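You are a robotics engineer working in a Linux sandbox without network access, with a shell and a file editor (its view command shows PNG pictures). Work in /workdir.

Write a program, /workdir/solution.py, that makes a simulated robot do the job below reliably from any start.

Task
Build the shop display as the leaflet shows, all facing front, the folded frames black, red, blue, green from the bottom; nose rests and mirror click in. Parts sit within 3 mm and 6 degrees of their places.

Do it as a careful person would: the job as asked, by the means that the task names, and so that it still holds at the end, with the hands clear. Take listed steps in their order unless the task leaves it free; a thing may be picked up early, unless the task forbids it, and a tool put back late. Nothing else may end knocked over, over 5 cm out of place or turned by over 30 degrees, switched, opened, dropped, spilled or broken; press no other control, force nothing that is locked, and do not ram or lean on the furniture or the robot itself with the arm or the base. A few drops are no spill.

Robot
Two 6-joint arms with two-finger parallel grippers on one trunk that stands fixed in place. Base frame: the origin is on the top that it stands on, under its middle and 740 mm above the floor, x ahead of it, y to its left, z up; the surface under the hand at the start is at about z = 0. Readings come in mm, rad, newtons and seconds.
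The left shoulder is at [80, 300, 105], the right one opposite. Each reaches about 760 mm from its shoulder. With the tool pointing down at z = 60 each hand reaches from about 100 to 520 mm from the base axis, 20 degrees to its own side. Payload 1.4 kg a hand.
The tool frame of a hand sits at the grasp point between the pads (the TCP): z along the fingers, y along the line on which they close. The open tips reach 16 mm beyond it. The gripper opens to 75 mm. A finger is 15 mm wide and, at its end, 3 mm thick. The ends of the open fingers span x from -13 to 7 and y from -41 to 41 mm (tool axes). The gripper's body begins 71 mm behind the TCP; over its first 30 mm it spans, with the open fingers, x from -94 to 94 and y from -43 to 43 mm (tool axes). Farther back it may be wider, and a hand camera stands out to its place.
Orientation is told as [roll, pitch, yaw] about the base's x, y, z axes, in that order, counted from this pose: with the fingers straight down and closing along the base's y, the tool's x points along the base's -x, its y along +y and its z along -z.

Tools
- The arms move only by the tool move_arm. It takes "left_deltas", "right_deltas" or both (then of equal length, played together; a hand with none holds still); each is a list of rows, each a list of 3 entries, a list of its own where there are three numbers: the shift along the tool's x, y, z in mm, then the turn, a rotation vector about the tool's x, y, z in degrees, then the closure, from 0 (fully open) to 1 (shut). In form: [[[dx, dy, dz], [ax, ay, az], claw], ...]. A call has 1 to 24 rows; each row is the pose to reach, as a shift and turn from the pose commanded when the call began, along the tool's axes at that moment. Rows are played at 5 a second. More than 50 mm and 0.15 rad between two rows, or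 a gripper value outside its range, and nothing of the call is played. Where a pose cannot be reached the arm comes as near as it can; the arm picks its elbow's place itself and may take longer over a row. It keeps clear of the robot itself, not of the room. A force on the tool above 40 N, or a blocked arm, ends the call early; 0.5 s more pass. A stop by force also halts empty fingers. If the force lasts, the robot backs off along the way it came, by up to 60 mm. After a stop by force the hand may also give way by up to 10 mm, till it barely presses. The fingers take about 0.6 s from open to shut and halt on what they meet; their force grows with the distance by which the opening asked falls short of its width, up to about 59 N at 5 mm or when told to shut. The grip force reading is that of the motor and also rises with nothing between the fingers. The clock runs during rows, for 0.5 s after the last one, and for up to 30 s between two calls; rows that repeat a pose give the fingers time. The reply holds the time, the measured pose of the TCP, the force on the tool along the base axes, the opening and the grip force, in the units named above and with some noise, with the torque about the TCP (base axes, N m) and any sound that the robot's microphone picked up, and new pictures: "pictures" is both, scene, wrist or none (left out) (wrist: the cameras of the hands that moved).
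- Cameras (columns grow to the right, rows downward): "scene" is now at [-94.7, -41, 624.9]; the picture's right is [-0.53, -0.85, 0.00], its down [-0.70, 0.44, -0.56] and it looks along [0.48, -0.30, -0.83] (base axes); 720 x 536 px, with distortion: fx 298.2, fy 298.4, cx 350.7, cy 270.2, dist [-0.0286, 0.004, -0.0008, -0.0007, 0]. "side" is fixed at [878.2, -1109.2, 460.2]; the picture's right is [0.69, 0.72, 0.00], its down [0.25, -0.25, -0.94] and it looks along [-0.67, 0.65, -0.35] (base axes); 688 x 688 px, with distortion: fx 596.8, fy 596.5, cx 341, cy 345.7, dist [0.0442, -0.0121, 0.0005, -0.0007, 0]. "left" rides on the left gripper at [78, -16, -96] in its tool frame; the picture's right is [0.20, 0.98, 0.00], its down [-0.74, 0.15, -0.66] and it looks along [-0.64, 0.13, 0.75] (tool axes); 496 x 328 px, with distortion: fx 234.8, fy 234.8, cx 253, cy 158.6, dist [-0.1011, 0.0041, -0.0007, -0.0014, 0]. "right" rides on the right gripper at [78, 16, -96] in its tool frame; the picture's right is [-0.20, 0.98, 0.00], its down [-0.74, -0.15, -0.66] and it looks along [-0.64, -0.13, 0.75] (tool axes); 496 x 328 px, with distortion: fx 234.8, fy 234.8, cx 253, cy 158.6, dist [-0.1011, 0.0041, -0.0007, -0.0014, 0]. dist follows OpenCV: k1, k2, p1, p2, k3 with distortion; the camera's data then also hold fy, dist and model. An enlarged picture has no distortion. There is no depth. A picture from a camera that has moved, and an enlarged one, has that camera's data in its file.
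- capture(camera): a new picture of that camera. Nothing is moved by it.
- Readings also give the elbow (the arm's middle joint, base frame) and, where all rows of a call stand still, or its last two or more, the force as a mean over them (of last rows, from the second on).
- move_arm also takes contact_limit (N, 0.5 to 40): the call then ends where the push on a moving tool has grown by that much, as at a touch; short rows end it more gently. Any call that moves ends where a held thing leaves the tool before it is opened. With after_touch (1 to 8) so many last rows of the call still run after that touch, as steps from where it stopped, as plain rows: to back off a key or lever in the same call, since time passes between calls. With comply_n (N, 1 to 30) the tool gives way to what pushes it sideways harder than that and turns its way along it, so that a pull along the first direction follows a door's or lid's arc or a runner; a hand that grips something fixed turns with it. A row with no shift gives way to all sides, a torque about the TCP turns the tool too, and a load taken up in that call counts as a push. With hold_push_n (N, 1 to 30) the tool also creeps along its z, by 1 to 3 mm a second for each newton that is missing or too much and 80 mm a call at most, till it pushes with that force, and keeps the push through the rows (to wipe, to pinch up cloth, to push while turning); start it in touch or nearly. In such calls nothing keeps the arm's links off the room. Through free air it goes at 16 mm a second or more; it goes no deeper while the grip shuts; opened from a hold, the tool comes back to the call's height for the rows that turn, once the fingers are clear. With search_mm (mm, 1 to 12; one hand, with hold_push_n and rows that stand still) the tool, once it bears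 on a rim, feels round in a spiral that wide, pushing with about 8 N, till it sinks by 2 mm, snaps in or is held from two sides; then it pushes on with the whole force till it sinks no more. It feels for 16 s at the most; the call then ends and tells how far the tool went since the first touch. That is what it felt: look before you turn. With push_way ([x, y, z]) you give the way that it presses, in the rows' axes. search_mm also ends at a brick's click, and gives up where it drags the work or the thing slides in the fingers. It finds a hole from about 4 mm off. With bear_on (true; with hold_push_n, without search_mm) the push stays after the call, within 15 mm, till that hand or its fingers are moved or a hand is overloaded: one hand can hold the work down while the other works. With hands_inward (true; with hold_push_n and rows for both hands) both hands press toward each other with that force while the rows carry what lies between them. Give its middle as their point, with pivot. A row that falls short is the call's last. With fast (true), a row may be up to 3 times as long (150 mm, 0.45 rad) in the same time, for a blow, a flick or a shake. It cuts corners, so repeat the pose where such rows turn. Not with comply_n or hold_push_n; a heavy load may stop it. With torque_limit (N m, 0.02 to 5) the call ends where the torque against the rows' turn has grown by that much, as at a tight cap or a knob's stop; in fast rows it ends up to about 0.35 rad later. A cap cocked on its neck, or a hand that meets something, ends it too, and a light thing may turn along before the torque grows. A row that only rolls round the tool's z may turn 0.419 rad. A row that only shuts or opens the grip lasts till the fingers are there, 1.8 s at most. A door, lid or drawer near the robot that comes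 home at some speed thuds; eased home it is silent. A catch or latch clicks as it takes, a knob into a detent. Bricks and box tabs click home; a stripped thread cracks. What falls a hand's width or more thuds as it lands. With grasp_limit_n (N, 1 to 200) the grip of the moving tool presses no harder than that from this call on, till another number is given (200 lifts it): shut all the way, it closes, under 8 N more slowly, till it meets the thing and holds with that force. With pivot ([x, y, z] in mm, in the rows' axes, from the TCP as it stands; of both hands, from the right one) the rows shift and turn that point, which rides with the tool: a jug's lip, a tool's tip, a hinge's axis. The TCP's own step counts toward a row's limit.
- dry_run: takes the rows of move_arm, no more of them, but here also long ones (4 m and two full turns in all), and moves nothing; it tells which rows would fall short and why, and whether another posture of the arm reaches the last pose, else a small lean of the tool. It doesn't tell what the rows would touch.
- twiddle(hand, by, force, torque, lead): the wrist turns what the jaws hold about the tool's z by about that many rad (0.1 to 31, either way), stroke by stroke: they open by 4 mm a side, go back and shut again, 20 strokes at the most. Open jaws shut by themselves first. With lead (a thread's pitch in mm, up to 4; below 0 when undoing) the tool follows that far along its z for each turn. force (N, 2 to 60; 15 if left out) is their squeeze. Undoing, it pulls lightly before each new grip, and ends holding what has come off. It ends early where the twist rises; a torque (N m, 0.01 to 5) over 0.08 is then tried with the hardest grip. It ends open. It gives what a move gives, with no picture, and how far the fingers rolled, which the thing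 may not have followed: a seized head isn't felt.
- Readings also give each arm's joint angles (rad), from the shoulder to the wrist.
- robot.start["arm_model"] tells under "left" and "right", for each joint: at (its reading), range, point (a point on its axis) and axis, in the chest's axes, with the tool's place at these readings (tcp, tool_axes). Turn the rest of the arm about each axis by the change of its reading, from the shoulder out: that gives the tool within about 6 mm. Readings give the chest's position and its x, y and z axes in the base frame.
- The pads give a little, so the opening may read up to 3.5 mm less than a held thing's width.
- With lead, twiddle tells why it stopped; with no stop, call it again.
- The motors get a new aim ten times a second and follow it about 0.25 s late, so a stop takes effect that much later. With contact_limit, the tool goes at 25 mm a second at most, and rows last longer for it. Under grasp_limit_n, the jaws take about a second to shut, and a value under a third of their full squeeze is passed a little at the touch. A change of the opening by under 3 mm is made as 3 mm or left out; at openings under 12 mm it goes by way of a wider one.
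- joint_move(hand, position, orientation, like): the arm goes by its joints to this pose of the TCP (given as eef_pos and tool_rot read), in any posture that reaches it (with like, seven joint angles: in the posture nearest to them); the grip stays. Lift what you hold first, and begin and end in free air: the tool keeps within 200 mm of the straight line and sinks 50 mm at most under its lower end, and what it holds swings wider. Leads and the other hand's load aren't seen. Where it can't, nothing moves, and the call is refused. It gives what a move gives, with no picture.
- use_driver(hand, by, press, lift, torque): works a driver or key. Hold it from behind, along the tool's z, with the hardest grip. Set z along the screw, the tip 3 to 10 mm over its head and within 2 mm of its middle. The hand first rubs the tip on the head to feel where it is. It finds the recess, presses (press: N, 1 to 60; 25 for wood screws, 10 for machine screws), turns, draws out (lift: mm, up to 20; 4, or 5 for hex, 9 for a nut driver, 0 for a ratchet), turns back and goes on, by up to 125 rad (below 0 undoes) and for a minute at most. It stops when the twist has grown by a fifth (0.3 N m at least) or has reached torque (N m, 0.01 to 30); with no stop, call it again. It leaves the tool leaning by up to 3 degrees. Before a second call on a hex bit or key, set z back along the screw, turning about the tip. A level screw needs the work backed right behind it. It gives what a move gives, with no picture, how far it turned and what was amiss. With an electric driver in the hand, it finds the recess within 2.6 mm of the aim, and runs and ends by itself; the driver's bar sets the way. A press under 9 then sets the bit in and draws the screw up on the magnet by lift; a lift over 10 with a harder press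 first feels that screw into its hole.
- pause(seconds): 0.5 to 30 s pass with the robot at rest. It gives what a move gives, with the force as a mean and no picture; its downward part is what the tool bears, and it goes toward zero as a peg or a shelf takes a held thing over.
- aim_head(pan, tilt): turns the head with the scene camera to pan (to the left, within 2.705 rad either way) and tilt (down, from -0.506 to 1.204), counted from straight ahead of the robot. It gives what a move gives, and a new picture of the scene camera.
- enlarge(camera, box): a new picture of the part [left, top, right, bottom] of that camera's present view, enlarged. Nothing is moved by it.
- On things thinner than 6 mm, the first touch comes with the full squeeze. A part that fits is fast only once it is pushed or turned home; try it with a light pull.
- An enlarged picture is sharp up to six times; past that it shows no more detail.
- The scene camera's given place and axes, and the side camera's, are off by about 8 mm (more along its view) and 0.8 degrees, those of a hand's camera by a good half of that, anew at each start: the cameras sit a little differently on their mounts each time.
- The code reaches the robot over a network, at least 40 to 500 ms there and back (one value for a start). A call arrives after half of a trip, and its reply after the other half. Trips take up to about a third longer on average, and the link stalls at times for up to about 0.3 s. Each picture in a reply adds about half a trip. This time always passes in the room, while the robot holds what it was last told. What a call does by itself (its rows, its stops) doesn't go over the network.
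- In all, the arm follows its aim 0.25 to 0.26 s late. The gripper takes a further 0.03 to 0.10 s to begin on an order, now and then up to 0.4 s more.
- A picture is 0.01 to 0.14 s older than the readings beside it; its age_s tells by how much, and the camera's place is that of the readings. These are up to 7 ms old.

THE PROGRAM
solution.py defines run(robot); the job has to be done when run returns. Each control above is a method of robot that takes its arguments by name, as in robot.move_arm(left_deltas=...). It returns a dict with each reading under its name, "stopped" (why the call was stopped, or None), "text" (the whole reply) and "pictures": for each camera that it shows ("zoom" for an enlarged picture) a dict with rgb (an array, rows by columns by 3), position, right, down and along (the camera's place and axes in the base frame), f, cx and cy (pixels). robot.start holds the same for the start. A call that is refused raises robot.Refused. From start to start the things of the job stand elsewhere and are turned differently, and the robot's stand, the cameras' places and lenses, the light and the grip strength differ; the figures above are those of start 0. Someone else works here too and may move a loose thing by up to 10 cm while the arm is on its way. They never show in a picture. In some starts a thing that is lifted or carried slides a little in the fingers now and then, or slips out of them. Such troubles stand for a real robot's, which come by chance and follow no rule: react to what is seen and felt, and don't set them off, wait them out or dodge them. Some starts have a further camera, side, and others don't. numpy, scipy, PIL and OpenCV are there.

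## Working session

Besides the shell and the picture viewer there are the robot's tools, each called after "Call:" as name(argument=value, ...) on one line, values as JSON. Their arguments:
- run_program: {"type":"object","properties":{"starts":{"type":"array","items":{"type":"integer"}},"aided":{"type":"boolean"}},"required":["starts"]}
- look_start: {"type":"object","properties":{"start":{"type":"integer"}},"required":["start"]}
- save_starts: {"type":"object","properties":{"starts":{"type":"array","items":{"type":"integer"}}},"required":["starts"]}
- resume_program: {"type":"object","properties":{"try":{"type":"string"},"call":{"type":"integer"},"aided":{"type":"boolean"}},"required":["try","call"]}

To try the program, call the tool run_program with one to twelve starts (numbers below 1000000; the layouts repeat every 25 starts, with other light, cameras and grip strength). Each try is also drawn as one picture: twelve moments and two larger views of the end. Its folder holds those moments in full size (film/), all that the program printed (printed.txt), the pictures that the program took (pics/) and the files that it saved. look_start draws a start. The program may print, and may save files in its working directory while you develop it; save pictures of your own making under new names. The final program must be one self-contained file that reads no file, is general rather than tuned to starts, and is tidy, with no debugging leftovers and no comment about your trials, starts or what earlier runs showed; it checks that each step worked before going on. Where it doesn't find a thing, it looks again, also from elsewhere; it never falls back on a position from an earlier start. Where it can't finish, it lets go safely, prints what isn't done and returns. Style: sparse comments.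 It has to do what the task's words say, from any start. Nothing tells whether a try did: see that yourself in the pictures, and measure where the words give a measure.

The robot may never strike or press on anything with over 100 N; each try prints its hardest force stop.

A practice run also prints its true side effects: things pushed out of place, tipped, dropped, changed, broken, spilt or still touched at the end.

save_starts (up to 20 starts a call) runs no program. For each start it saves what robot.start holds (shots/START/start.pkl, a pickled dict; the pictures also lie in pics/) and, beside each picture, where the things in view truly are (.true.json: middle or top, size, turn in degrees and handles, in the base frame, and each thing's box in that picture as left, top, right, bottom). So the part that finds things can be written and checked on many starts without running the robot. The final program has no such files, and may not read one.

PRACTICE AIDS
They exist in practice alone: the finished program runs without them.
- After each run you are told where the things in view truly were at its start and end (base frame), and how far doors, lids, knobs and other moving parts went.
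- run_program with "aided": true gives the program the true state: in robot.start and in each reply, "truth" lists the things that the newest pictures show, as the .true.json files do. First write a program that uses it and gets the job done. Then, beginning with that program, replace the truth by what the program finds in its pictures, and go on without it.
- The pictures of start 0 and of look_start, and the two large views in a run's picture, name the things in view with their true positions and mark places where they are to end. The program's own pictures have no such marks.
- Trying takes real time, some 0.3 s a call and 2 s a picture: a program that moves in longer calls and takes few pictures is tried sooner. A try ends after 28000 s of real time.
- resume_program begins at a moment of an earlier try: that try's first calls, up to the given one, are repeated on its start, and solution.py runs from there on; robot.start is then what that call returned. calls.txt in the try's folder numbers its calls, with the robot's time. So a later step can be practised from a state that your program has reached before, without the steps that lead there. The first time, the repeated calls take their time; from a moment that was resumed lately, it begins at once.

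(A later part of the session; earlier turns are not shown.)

View /workdir/runs/050_start223/film.png

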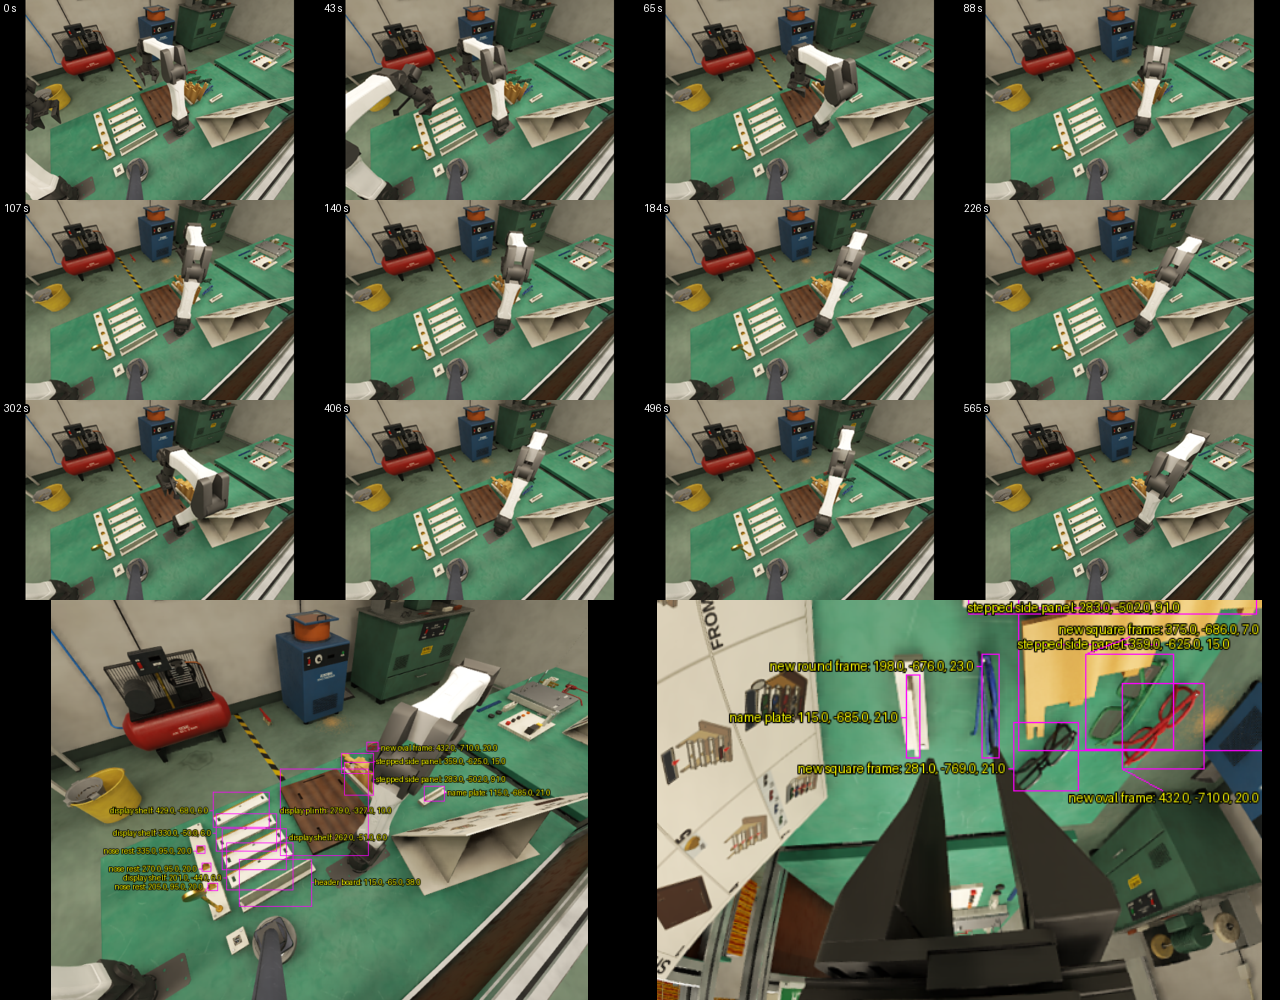

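```bash
cd /workdir && wc -l tmp/m2.txt && grep -v ' ok ' tmp/m2.txt | cut -c1-400; grep trouble tmp/m2.txt | cut -c1-400; sed -n 30,110p runs/050_start223/calls.txt | tr '\n' ';'; ls runs/050_start223/pics/*.png | xargs -n1 basename | tr '\n' ' ' | cut -c1-1500
```

```text
88 tmp/m2.txt
177 2 FAIL 275 -318 -2.5 -> 298 -342 1.4 68s shelf1:plan shelf 0.5 [308.7 -29.9   0. ] | shelf1:trouble no grip reaches the shelf
177 2 FAIL 275 -318 -2.5 -> 298 -342 1.4 68s shelf1:plan shelf 0.5 [308.7 -29.9   0. ] | shelf1:trouble no grip reaches the shelf
30 90.7 s move_arm;31 93.2 s move_arm;32 95.5 s move_arm;33 99.1 s move_arm;34 100.5 s pause;35 100.9 s enlarge;36 101.5 s capture;37 105.0 s move_arm;38 106.9 s pause;39 108.0 s joint_move;40 109.7 s move_arm;41 111.2 s move_arm;42 115.5 s move_arm;43 115.9 s enlarge;44 116.4 s enlarge;45 117.0 s enlarge;46 132.6 s enlarge;47 133.2 s enlarge;48 133.9 s enlarge;49 134.5 s enlarge;50 135.2 s enlarge;51 135.8 s enlarge;52 139.0 s move_arm;53 140.4 s pause;54 140.8 s enlarge;55 141.3 s enlarge;56 141.9 s enlarge;57 142.4 s enlarge;58 158.2 s enlarge;59 158.8 s enlarge;60 159.5 s enlarge;61 160.3 s enlarge;62 160.9 s enlarge;63 161.6 s enlarge;64 164.6 s move_arm;65 165.9 s pause;66 166.3 s enlarge;67 166.8 s enlarge;68 167.4 s enlarge;69 168.0 s enlarge;70 183.7 s enlarge;71 184.3 s enlarge;72 185.0 s enlarge;73 185.7 s enlarge;74 186.3 s enlarge;75 187.1 s enlarge;76 191.2 s move_arm;77 194.7 s move_arm;78 196.0 s pause;79 196.4 s enlarge;80 197.0 s enlarge;81 197.5 s enlarge;82 198.1 s enlarge;83 213.9 s enlarge;84 214.6 s enlarge;85 215.3 s enlarge;86 216.0 s enlarge;87 216.6 s enlarge;88 217.4 s enlarge;89 221.7 s move_arm;90 225.5 s move_arm;91 226.9 s pause;92 227.3 s enlarge;93 227.8 s enlarge;94 228.4 s enlarge;95 228.9 s enlarge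;96 246.7 s enlarge;97 247.4 s enlarge;98 247.9 s enlarge;99 248.6 s enlarge;100 249.2 s enlarge;101 249.9 s enlarge;102 253.2 s move_arm;103 254.5 s pause;104 254.9 s enlarge;105 255.4 s enlarge;106 256.0 s enlarge;107 256.5 s enlarge;108 274.2 s enlarge;109 274.8 s enlarge;110 275.4 s enlarge;000_left.png 000_right.png 000_scene.png 000_side.png 001_zoom.png 002_zoom.png 003_zoom.png 009_left.png 013_left.png 020_right.png 024_right.png 031_zoom.png 032_right.png 036_zoom.png 037_right.png 046_zoom.png 048_right.png 057_zoom.png 058_zoom.png 059_zoom.png 060_zoom.png 062_zoom.png 063_zoom.png 064_zoom.png 065_zoom.png 066_zoom.png 070_zoom.png 071_zoom.png 072_zoom.png 073_zoom.png 074_zoom.png 076_zoom.png 077_zoom.png 078_zoom.png 079_zoom.png 080_zoom.png 083_zoom.png 084_zoom.png 086_zoom.png 087_zoom.png 088_zoom.png 090_zoom.png 091_zoom.png 092_zoom.png 093_zoom.png 094_zoom.png 099_zoom.png 100_zoom.png 101_zoom.png 102_zoom.png 103_zoom.png 105_zoom.png 106_zoom.png 107_zoom.png 108_zoom.png 109_zoom.png 114_zoom.png 115_zoom.png 116_zoom.png 117_zoom.png 118_zoom.png 120_zoom.png 121_zoom.png 122_zoom.png 123_zoom.png 124_zoom.png 127_zoom.png 128_zoom.png 129_zoom.png 130_zoom.png 131_zoom.png 133_zoom.png 134_zoom.png 135_zoom.png 136_zoom.png 137_zoom.png 140_zoom.png 141_zoom.png 142_zoom.png 143_zoom.png 144_zoom.png 146_zoom.png 147_zoom.png 148_zoom.png 149_zoom.png 150_zoom.png 153_zoom.png 154_zoom.png 155_zoom.png 156_zoom.png 157_zoom.png 159_zoom.png 160_zoom.png 161_zoom.png 162_zoom.png 163_zoom.png 165_zoom.png 166_zoom.png 167_zoom.png 168_zoom.png 170_zoom.png 171_zoom.png 172_zoom.png 173_zoom.png 174_zoom.png 177_zoom.png 178_zoom.png 179_zoom.png 180_zoom.png 181_zoom.png 183_zoom.png 184_zoom.png 185_zoom.png 186_zoom.png 187_zoom.pn
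```

```bash
cd /workdir && python - <<'EOF' | python exp/chk.py
names=['display plinth','stepped side panel','stepped side panel']+['display shelf','frame']*4+['header board','name plate']+['nose rest']*3
D={
236:"285 -345 10 89;274 -277 95 89;272 -443 95 89;262 -360 102 89;386 -361 63 90;378 -361 42 89;328 -362 92 91;320 -361 72 89;270 -359 125 91;203 -360 132 89;211 -360 153 91;157 -359 194 89;416 -362 25 89;332 -361 78 89;390 -362 48 89;215 -360 138 89",
251:"313 -344 10 90;300 -442 95 90;301 -276 95 90;406 -359 42 90;414 -360 63 91;348 -359 72 90;356 -360 92 91;290 -359 102 90;298 -359 125 91;232 -358 132 90;240 -358 153 91;185 -359 194 90;445 -360 25 90;244 -358 138 89;302 -359 108 89;360 -359 78 89",
218:"294 -354 10 89;283 -286 95 89;281 -452 95 89;388 -371 42 89;396 -371 63 90;330 -370 72 89;337 -370 92 90;272 -368 102 89;280 -368 125 91;214 -368 132 89;221 -368 153 91;166 -367 194 89;426 -371 25 89;341 -370 78 89;400 -371 48 89;226 -368 138 89",
219:"312 -330 10 93;305 -429 95 93;297 -263 95 93;406 -341 42 93;414 -342 63 94;348 -344 72 93;356 -344 92 94;290 -347 102 93;298 -346 125 94;232 -349 132 93;240 -350 153 94;185 -351 194 93;445 -339 25 93;302 -346 108 92;360 -344 78 92;244 -348 138 92",
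221:"307 -334 10 93;300 -433 95 93;292 -267 95 93;401 -345 42 93;410 -345 63 94;343 -347 72 93;352 -347 92 94;285 -350 102 93;293 -350 125 95;227 -353 132 93;235 -352 153 94;180 -355 194 93;440 -343 25 93;355 -347 78 93;413 -345 48 93;297 -349 108 93",
222:"282 -318 10 96;264 -252 95 96;280 -417 95 96;261 -336 102 96;385 -323 63 97;377 -324 42 96;326 -330 92 98;203 -341 132 96;269 -335 125 97;319 -330 72 96;212 -340 153 97;156 -345 194 96;415 -321 25 96;331 -329 78 95;389 -323 48 95;215 -340 138 96",
225:"316 -324 10 90;304 -422 95 90;305 -256 95 90;410 -340 42 90;418 -341 63 91;352 -340 72 90;360 -340 92 91;294 -339 102 90;302 -340 125 91;235 -339 132 90;244 -340 153 90;188 -338 194 90;449 -341 25 90;364 -340 78 90;422 -340 48 90;306 -339 108 90",
227:"296 -340 10 91;286 -438 95 91;282 -272 95 91;389 -353 42 91;398 -353 63 93;331 -354 72 91;340 -354 92 93;273 -355 102 91;280 -355 125 93;215 -356 132 91;223 -356 153 93;168 -357 194 91;428 -352 25 91;343 -354 78 91;401 -352 48 91;227 -356 138 91",
228:"308 -345 10 87;291 -442 95 87;300 -276 95 87;400 -366 42 87;409 -367 63 88;343 -362 72 87;351 -362 92 88;227 -355 132 87;293 -359 125 89;285 -358 102 87;235 -357 153 88;180 -352 194 87;439 -368 25 87;355 -362 78 86;412 -366 48 86;239 -356 138 86",
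229:"301 -341 10 91;288 -273 95 91;292 -439 95 91;395 -355 42 91;403 -355 63 92;337 -356 72 91;346 -356 92 92;279 -356 102 91;287 -356 125 92;221 -357 132 91;229 -358 153 92;174 -359 194 91;433 -354 25 91;349 -355 78 91;407 -354 48 91;291 -356 108 91",
230:"294 -343 10 92;285 -441 95 92;280 -275 95 92;388 -355 42 92;396 -355 63 93;330 -357 72 92;338 -356 92 93;272 -359 102 92;280 -359 125 94;214 -360 132 92;223 -360 153 93;167 -361 194 92;426 -353 25 92;342 -356 78 92;400 -355 48 91;226 -360 138 91"}
for k,s in D.items():
    print(k,'; '.join('%s middle [%s], turned %s degrees'%(n,', '.join(t.split()[:3]),t.split()[3]) for n,t in zip(names,s.split(';'))))
EOF
```

```text
236 15 parts; worst: frame 1.6[-0.2 -1.6 0.0] shelf 1.6[-1.5 -0.7 0.0] rest 1.6[-1.5 -0.6 0.0] turn 2.0
251 15 parts; worst: panel 1.0[-1.0 -0.1 0.0] panel 0.9[-0.9 -0.1 0.0] rest 0.8[-0.5 0.6 0.0] turn 1.0
218 15 parts; worst: frame 1.2[1.0 0.7 0.0] frame 1.0[1.0 -0.1 0.0] shelf 0.9[0.7 0.6 0.0] turn 2.0
219 15 parts; worst: frame 1.7[0.0 -1.7 0.0] frame 1.6[-0.2 -1.6 0.0] rest 1.3[-0.3 -1.2 0.0] turn 1.0
221 15 parts; worst: frame 1.3[1.1 -0.8 0.0] frame 1.0[1.0 -0.1 0.0] rest 0.9[-0.2 -0.9 0.0] turn 2.0
222 15 parts; worst: frame 1.4[-0.7 -1.2 0.0] plate 1.1[0.1 -1.0 -0.5] shelf 0.9[-0.3 -0.9 0.0] turn 2.0
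225 15 parts; worst: frame 1.7[0.8 -1.5 0.0] plate 1.6[1.1 -1.1 -0.5] frame 1.5[0.8 -1.3 0.0] turn 1.0
227 15 parts; worst: frame 1.6[-1.6 0.3 0.0] rest 1.4[-0.8 1.2 0.0] panel 1.3[-1.3 0.2 0.0] turn 2.0
228 15 parts; worst: frame 1.6[0.6 -1.5 0.0] frame 1.2[0.9 -0.8 0.0] rest 1.0[0.4 0.9 0.0] turn 2.0
229 15 parts; worst: header 1.7[0.3 -1.7 0.0] frame 1.6[1.5 -0.5 0.0] panel 1.5[1.5 0.1 0.0] turn 1.0
230 15 parts; worst: plate 1.3[-0.3 1.1 -0.5] frame 1.2[1.2 0.1 0.0] frame 0.8[0.3 0.7 0.0] turn 2.0
```

View /workdir/runs/050_start218/film.png

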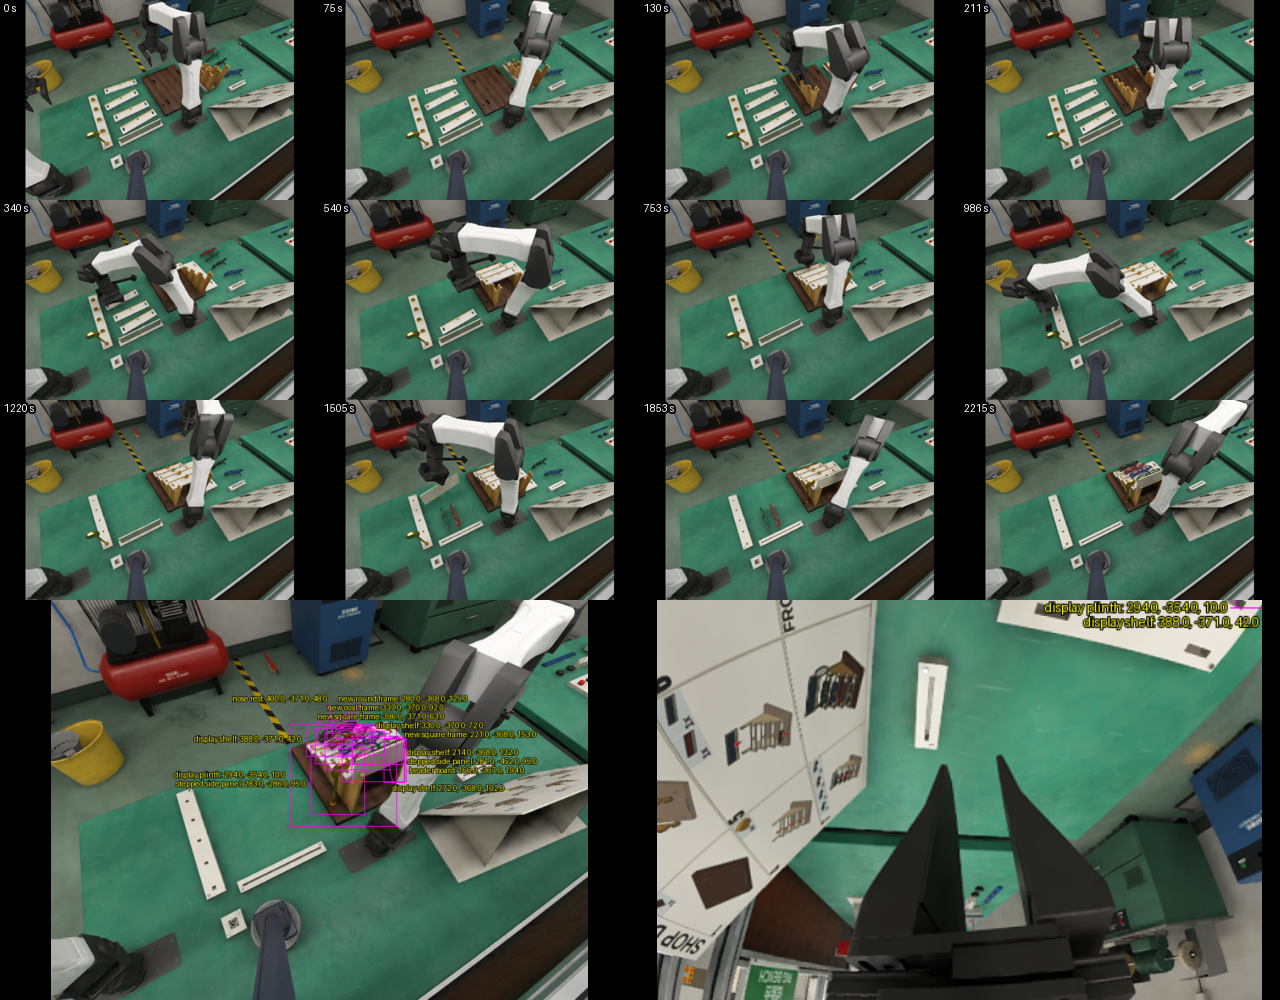

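```bash
cd /workdir && python - <<'EOF'
import cv2,glob,numpy as np
ims=[]
for s in (236,251,218,219,221,222,225,227,228,229,230):
    f=sorted(glob.glob(f'runs/050_start{s}/pics/*_right.png'),key=lambda f:int(f.split('/')[-1].split('_')[0]))[-1]
    im=cv2.imread(f); cv2.putText(im,str(s),(5,20),0,0.7,(0,255,255),2); ims.append(im)
ims.append(np.zeros_like(ims[0]))
cv2.imwrite('tmp/ends.png',np.vstack([np.hstack(ims[i:i+4]) for i in (0,4,8)]))
EOF
```

```text
(no output)
```

View /workdir/tmp/ends.png

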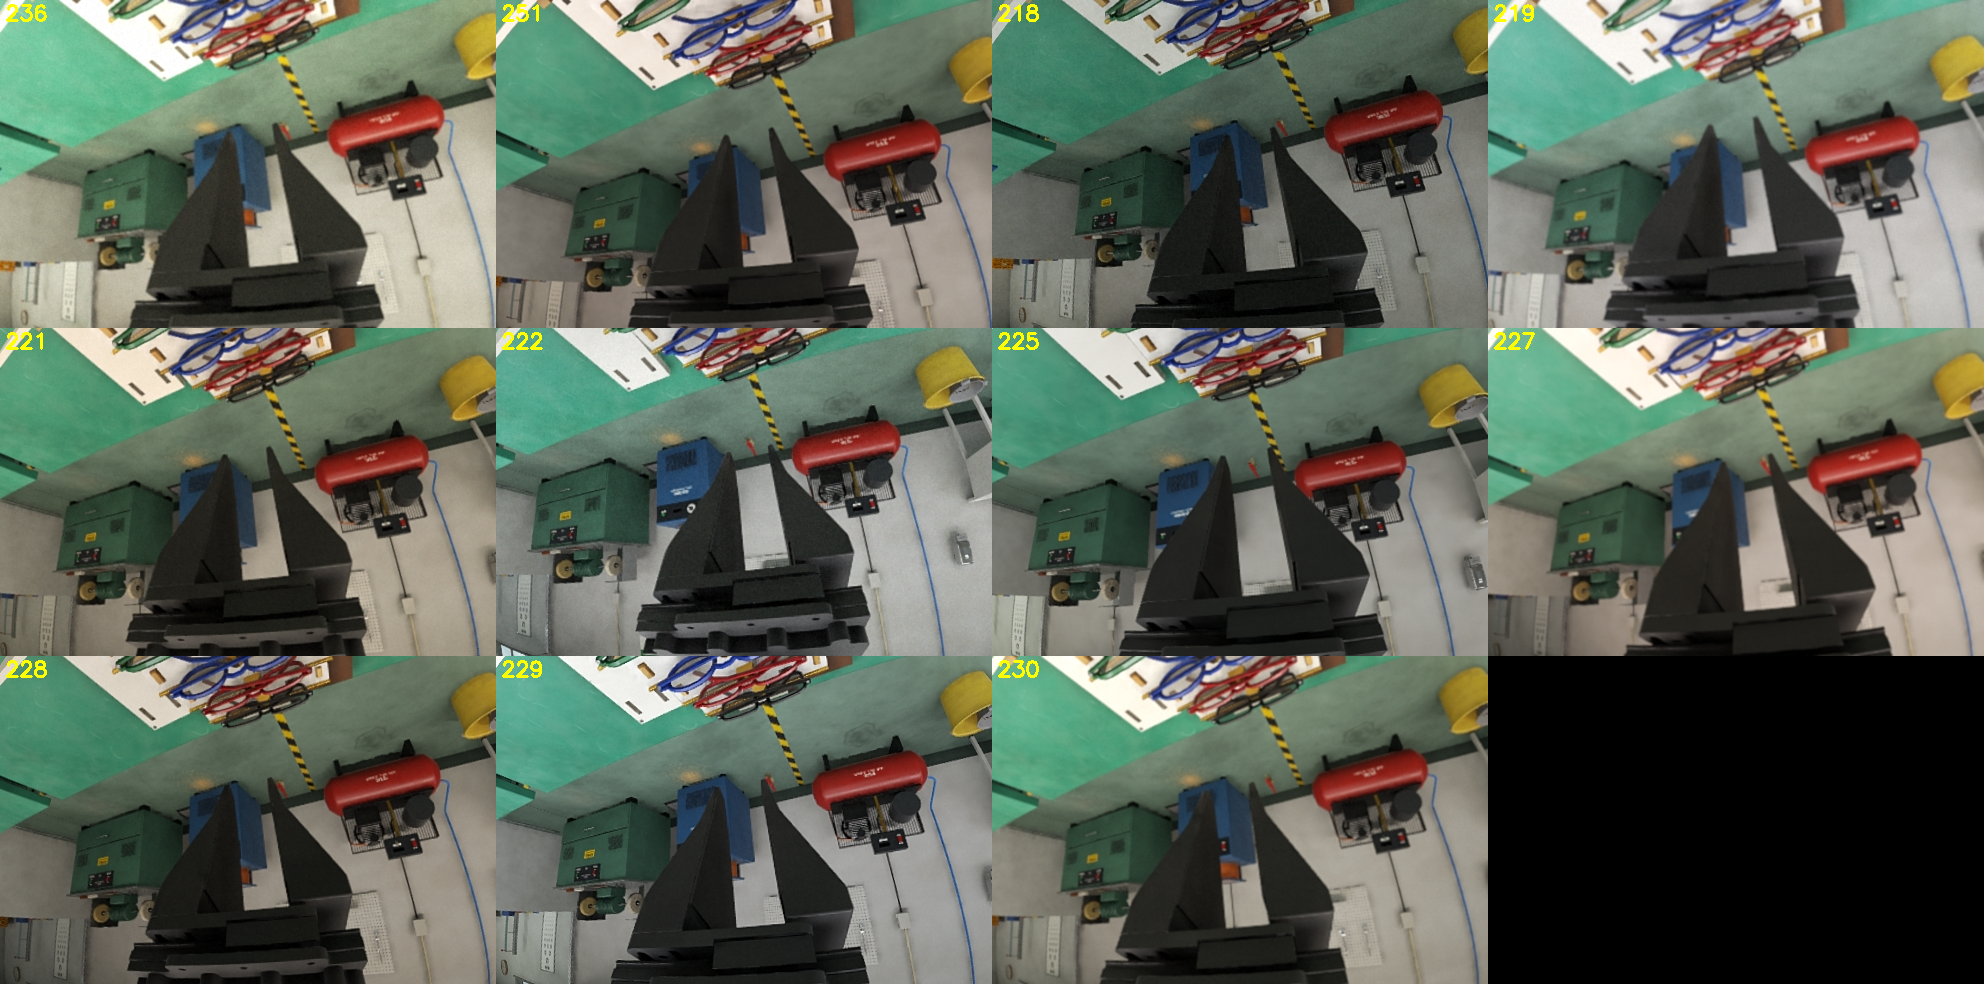

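```bash
cd /workdir && pkill -f mock.py; cmp solution.py runs/050_start230/solution.py && echo same; grep -nE "open\(|pickle|truth|\.say\(|# dev|json|workdir|time\.sleep" solution.py; grep -n "^import\|^from\|print(" solution.py; grep -n "#" solution.py | grep -v -- "-----"
```

```text
same
1:import contextlib
2:import itertools
3:import math
4:from collections import Counter, namedtuple
6:import numpy as np
7:import cv2
8:from scipy.spatial.transform import Rotation
2094:                print(f'trouble: {trouble}')
2116:        print('not done: ' + ', '.join(undone) if undone else 'the display is built')
1190:LEAFLET = Shape([prism([(90, 0), (-70, 270), (-250, 0)], 1, -1000, -430, UNKNOWN)])  # room left for it, behind the plate's holder
1482:ASKEW = pose([0.5, 0, 0], rz(1.5))  # keeps the tip of a frame's outer temple off the shelf's rear lip
1845:                    rim, above = 0, 4.5  # it can slide along its slots, so it is lined up anew just above their floor
```

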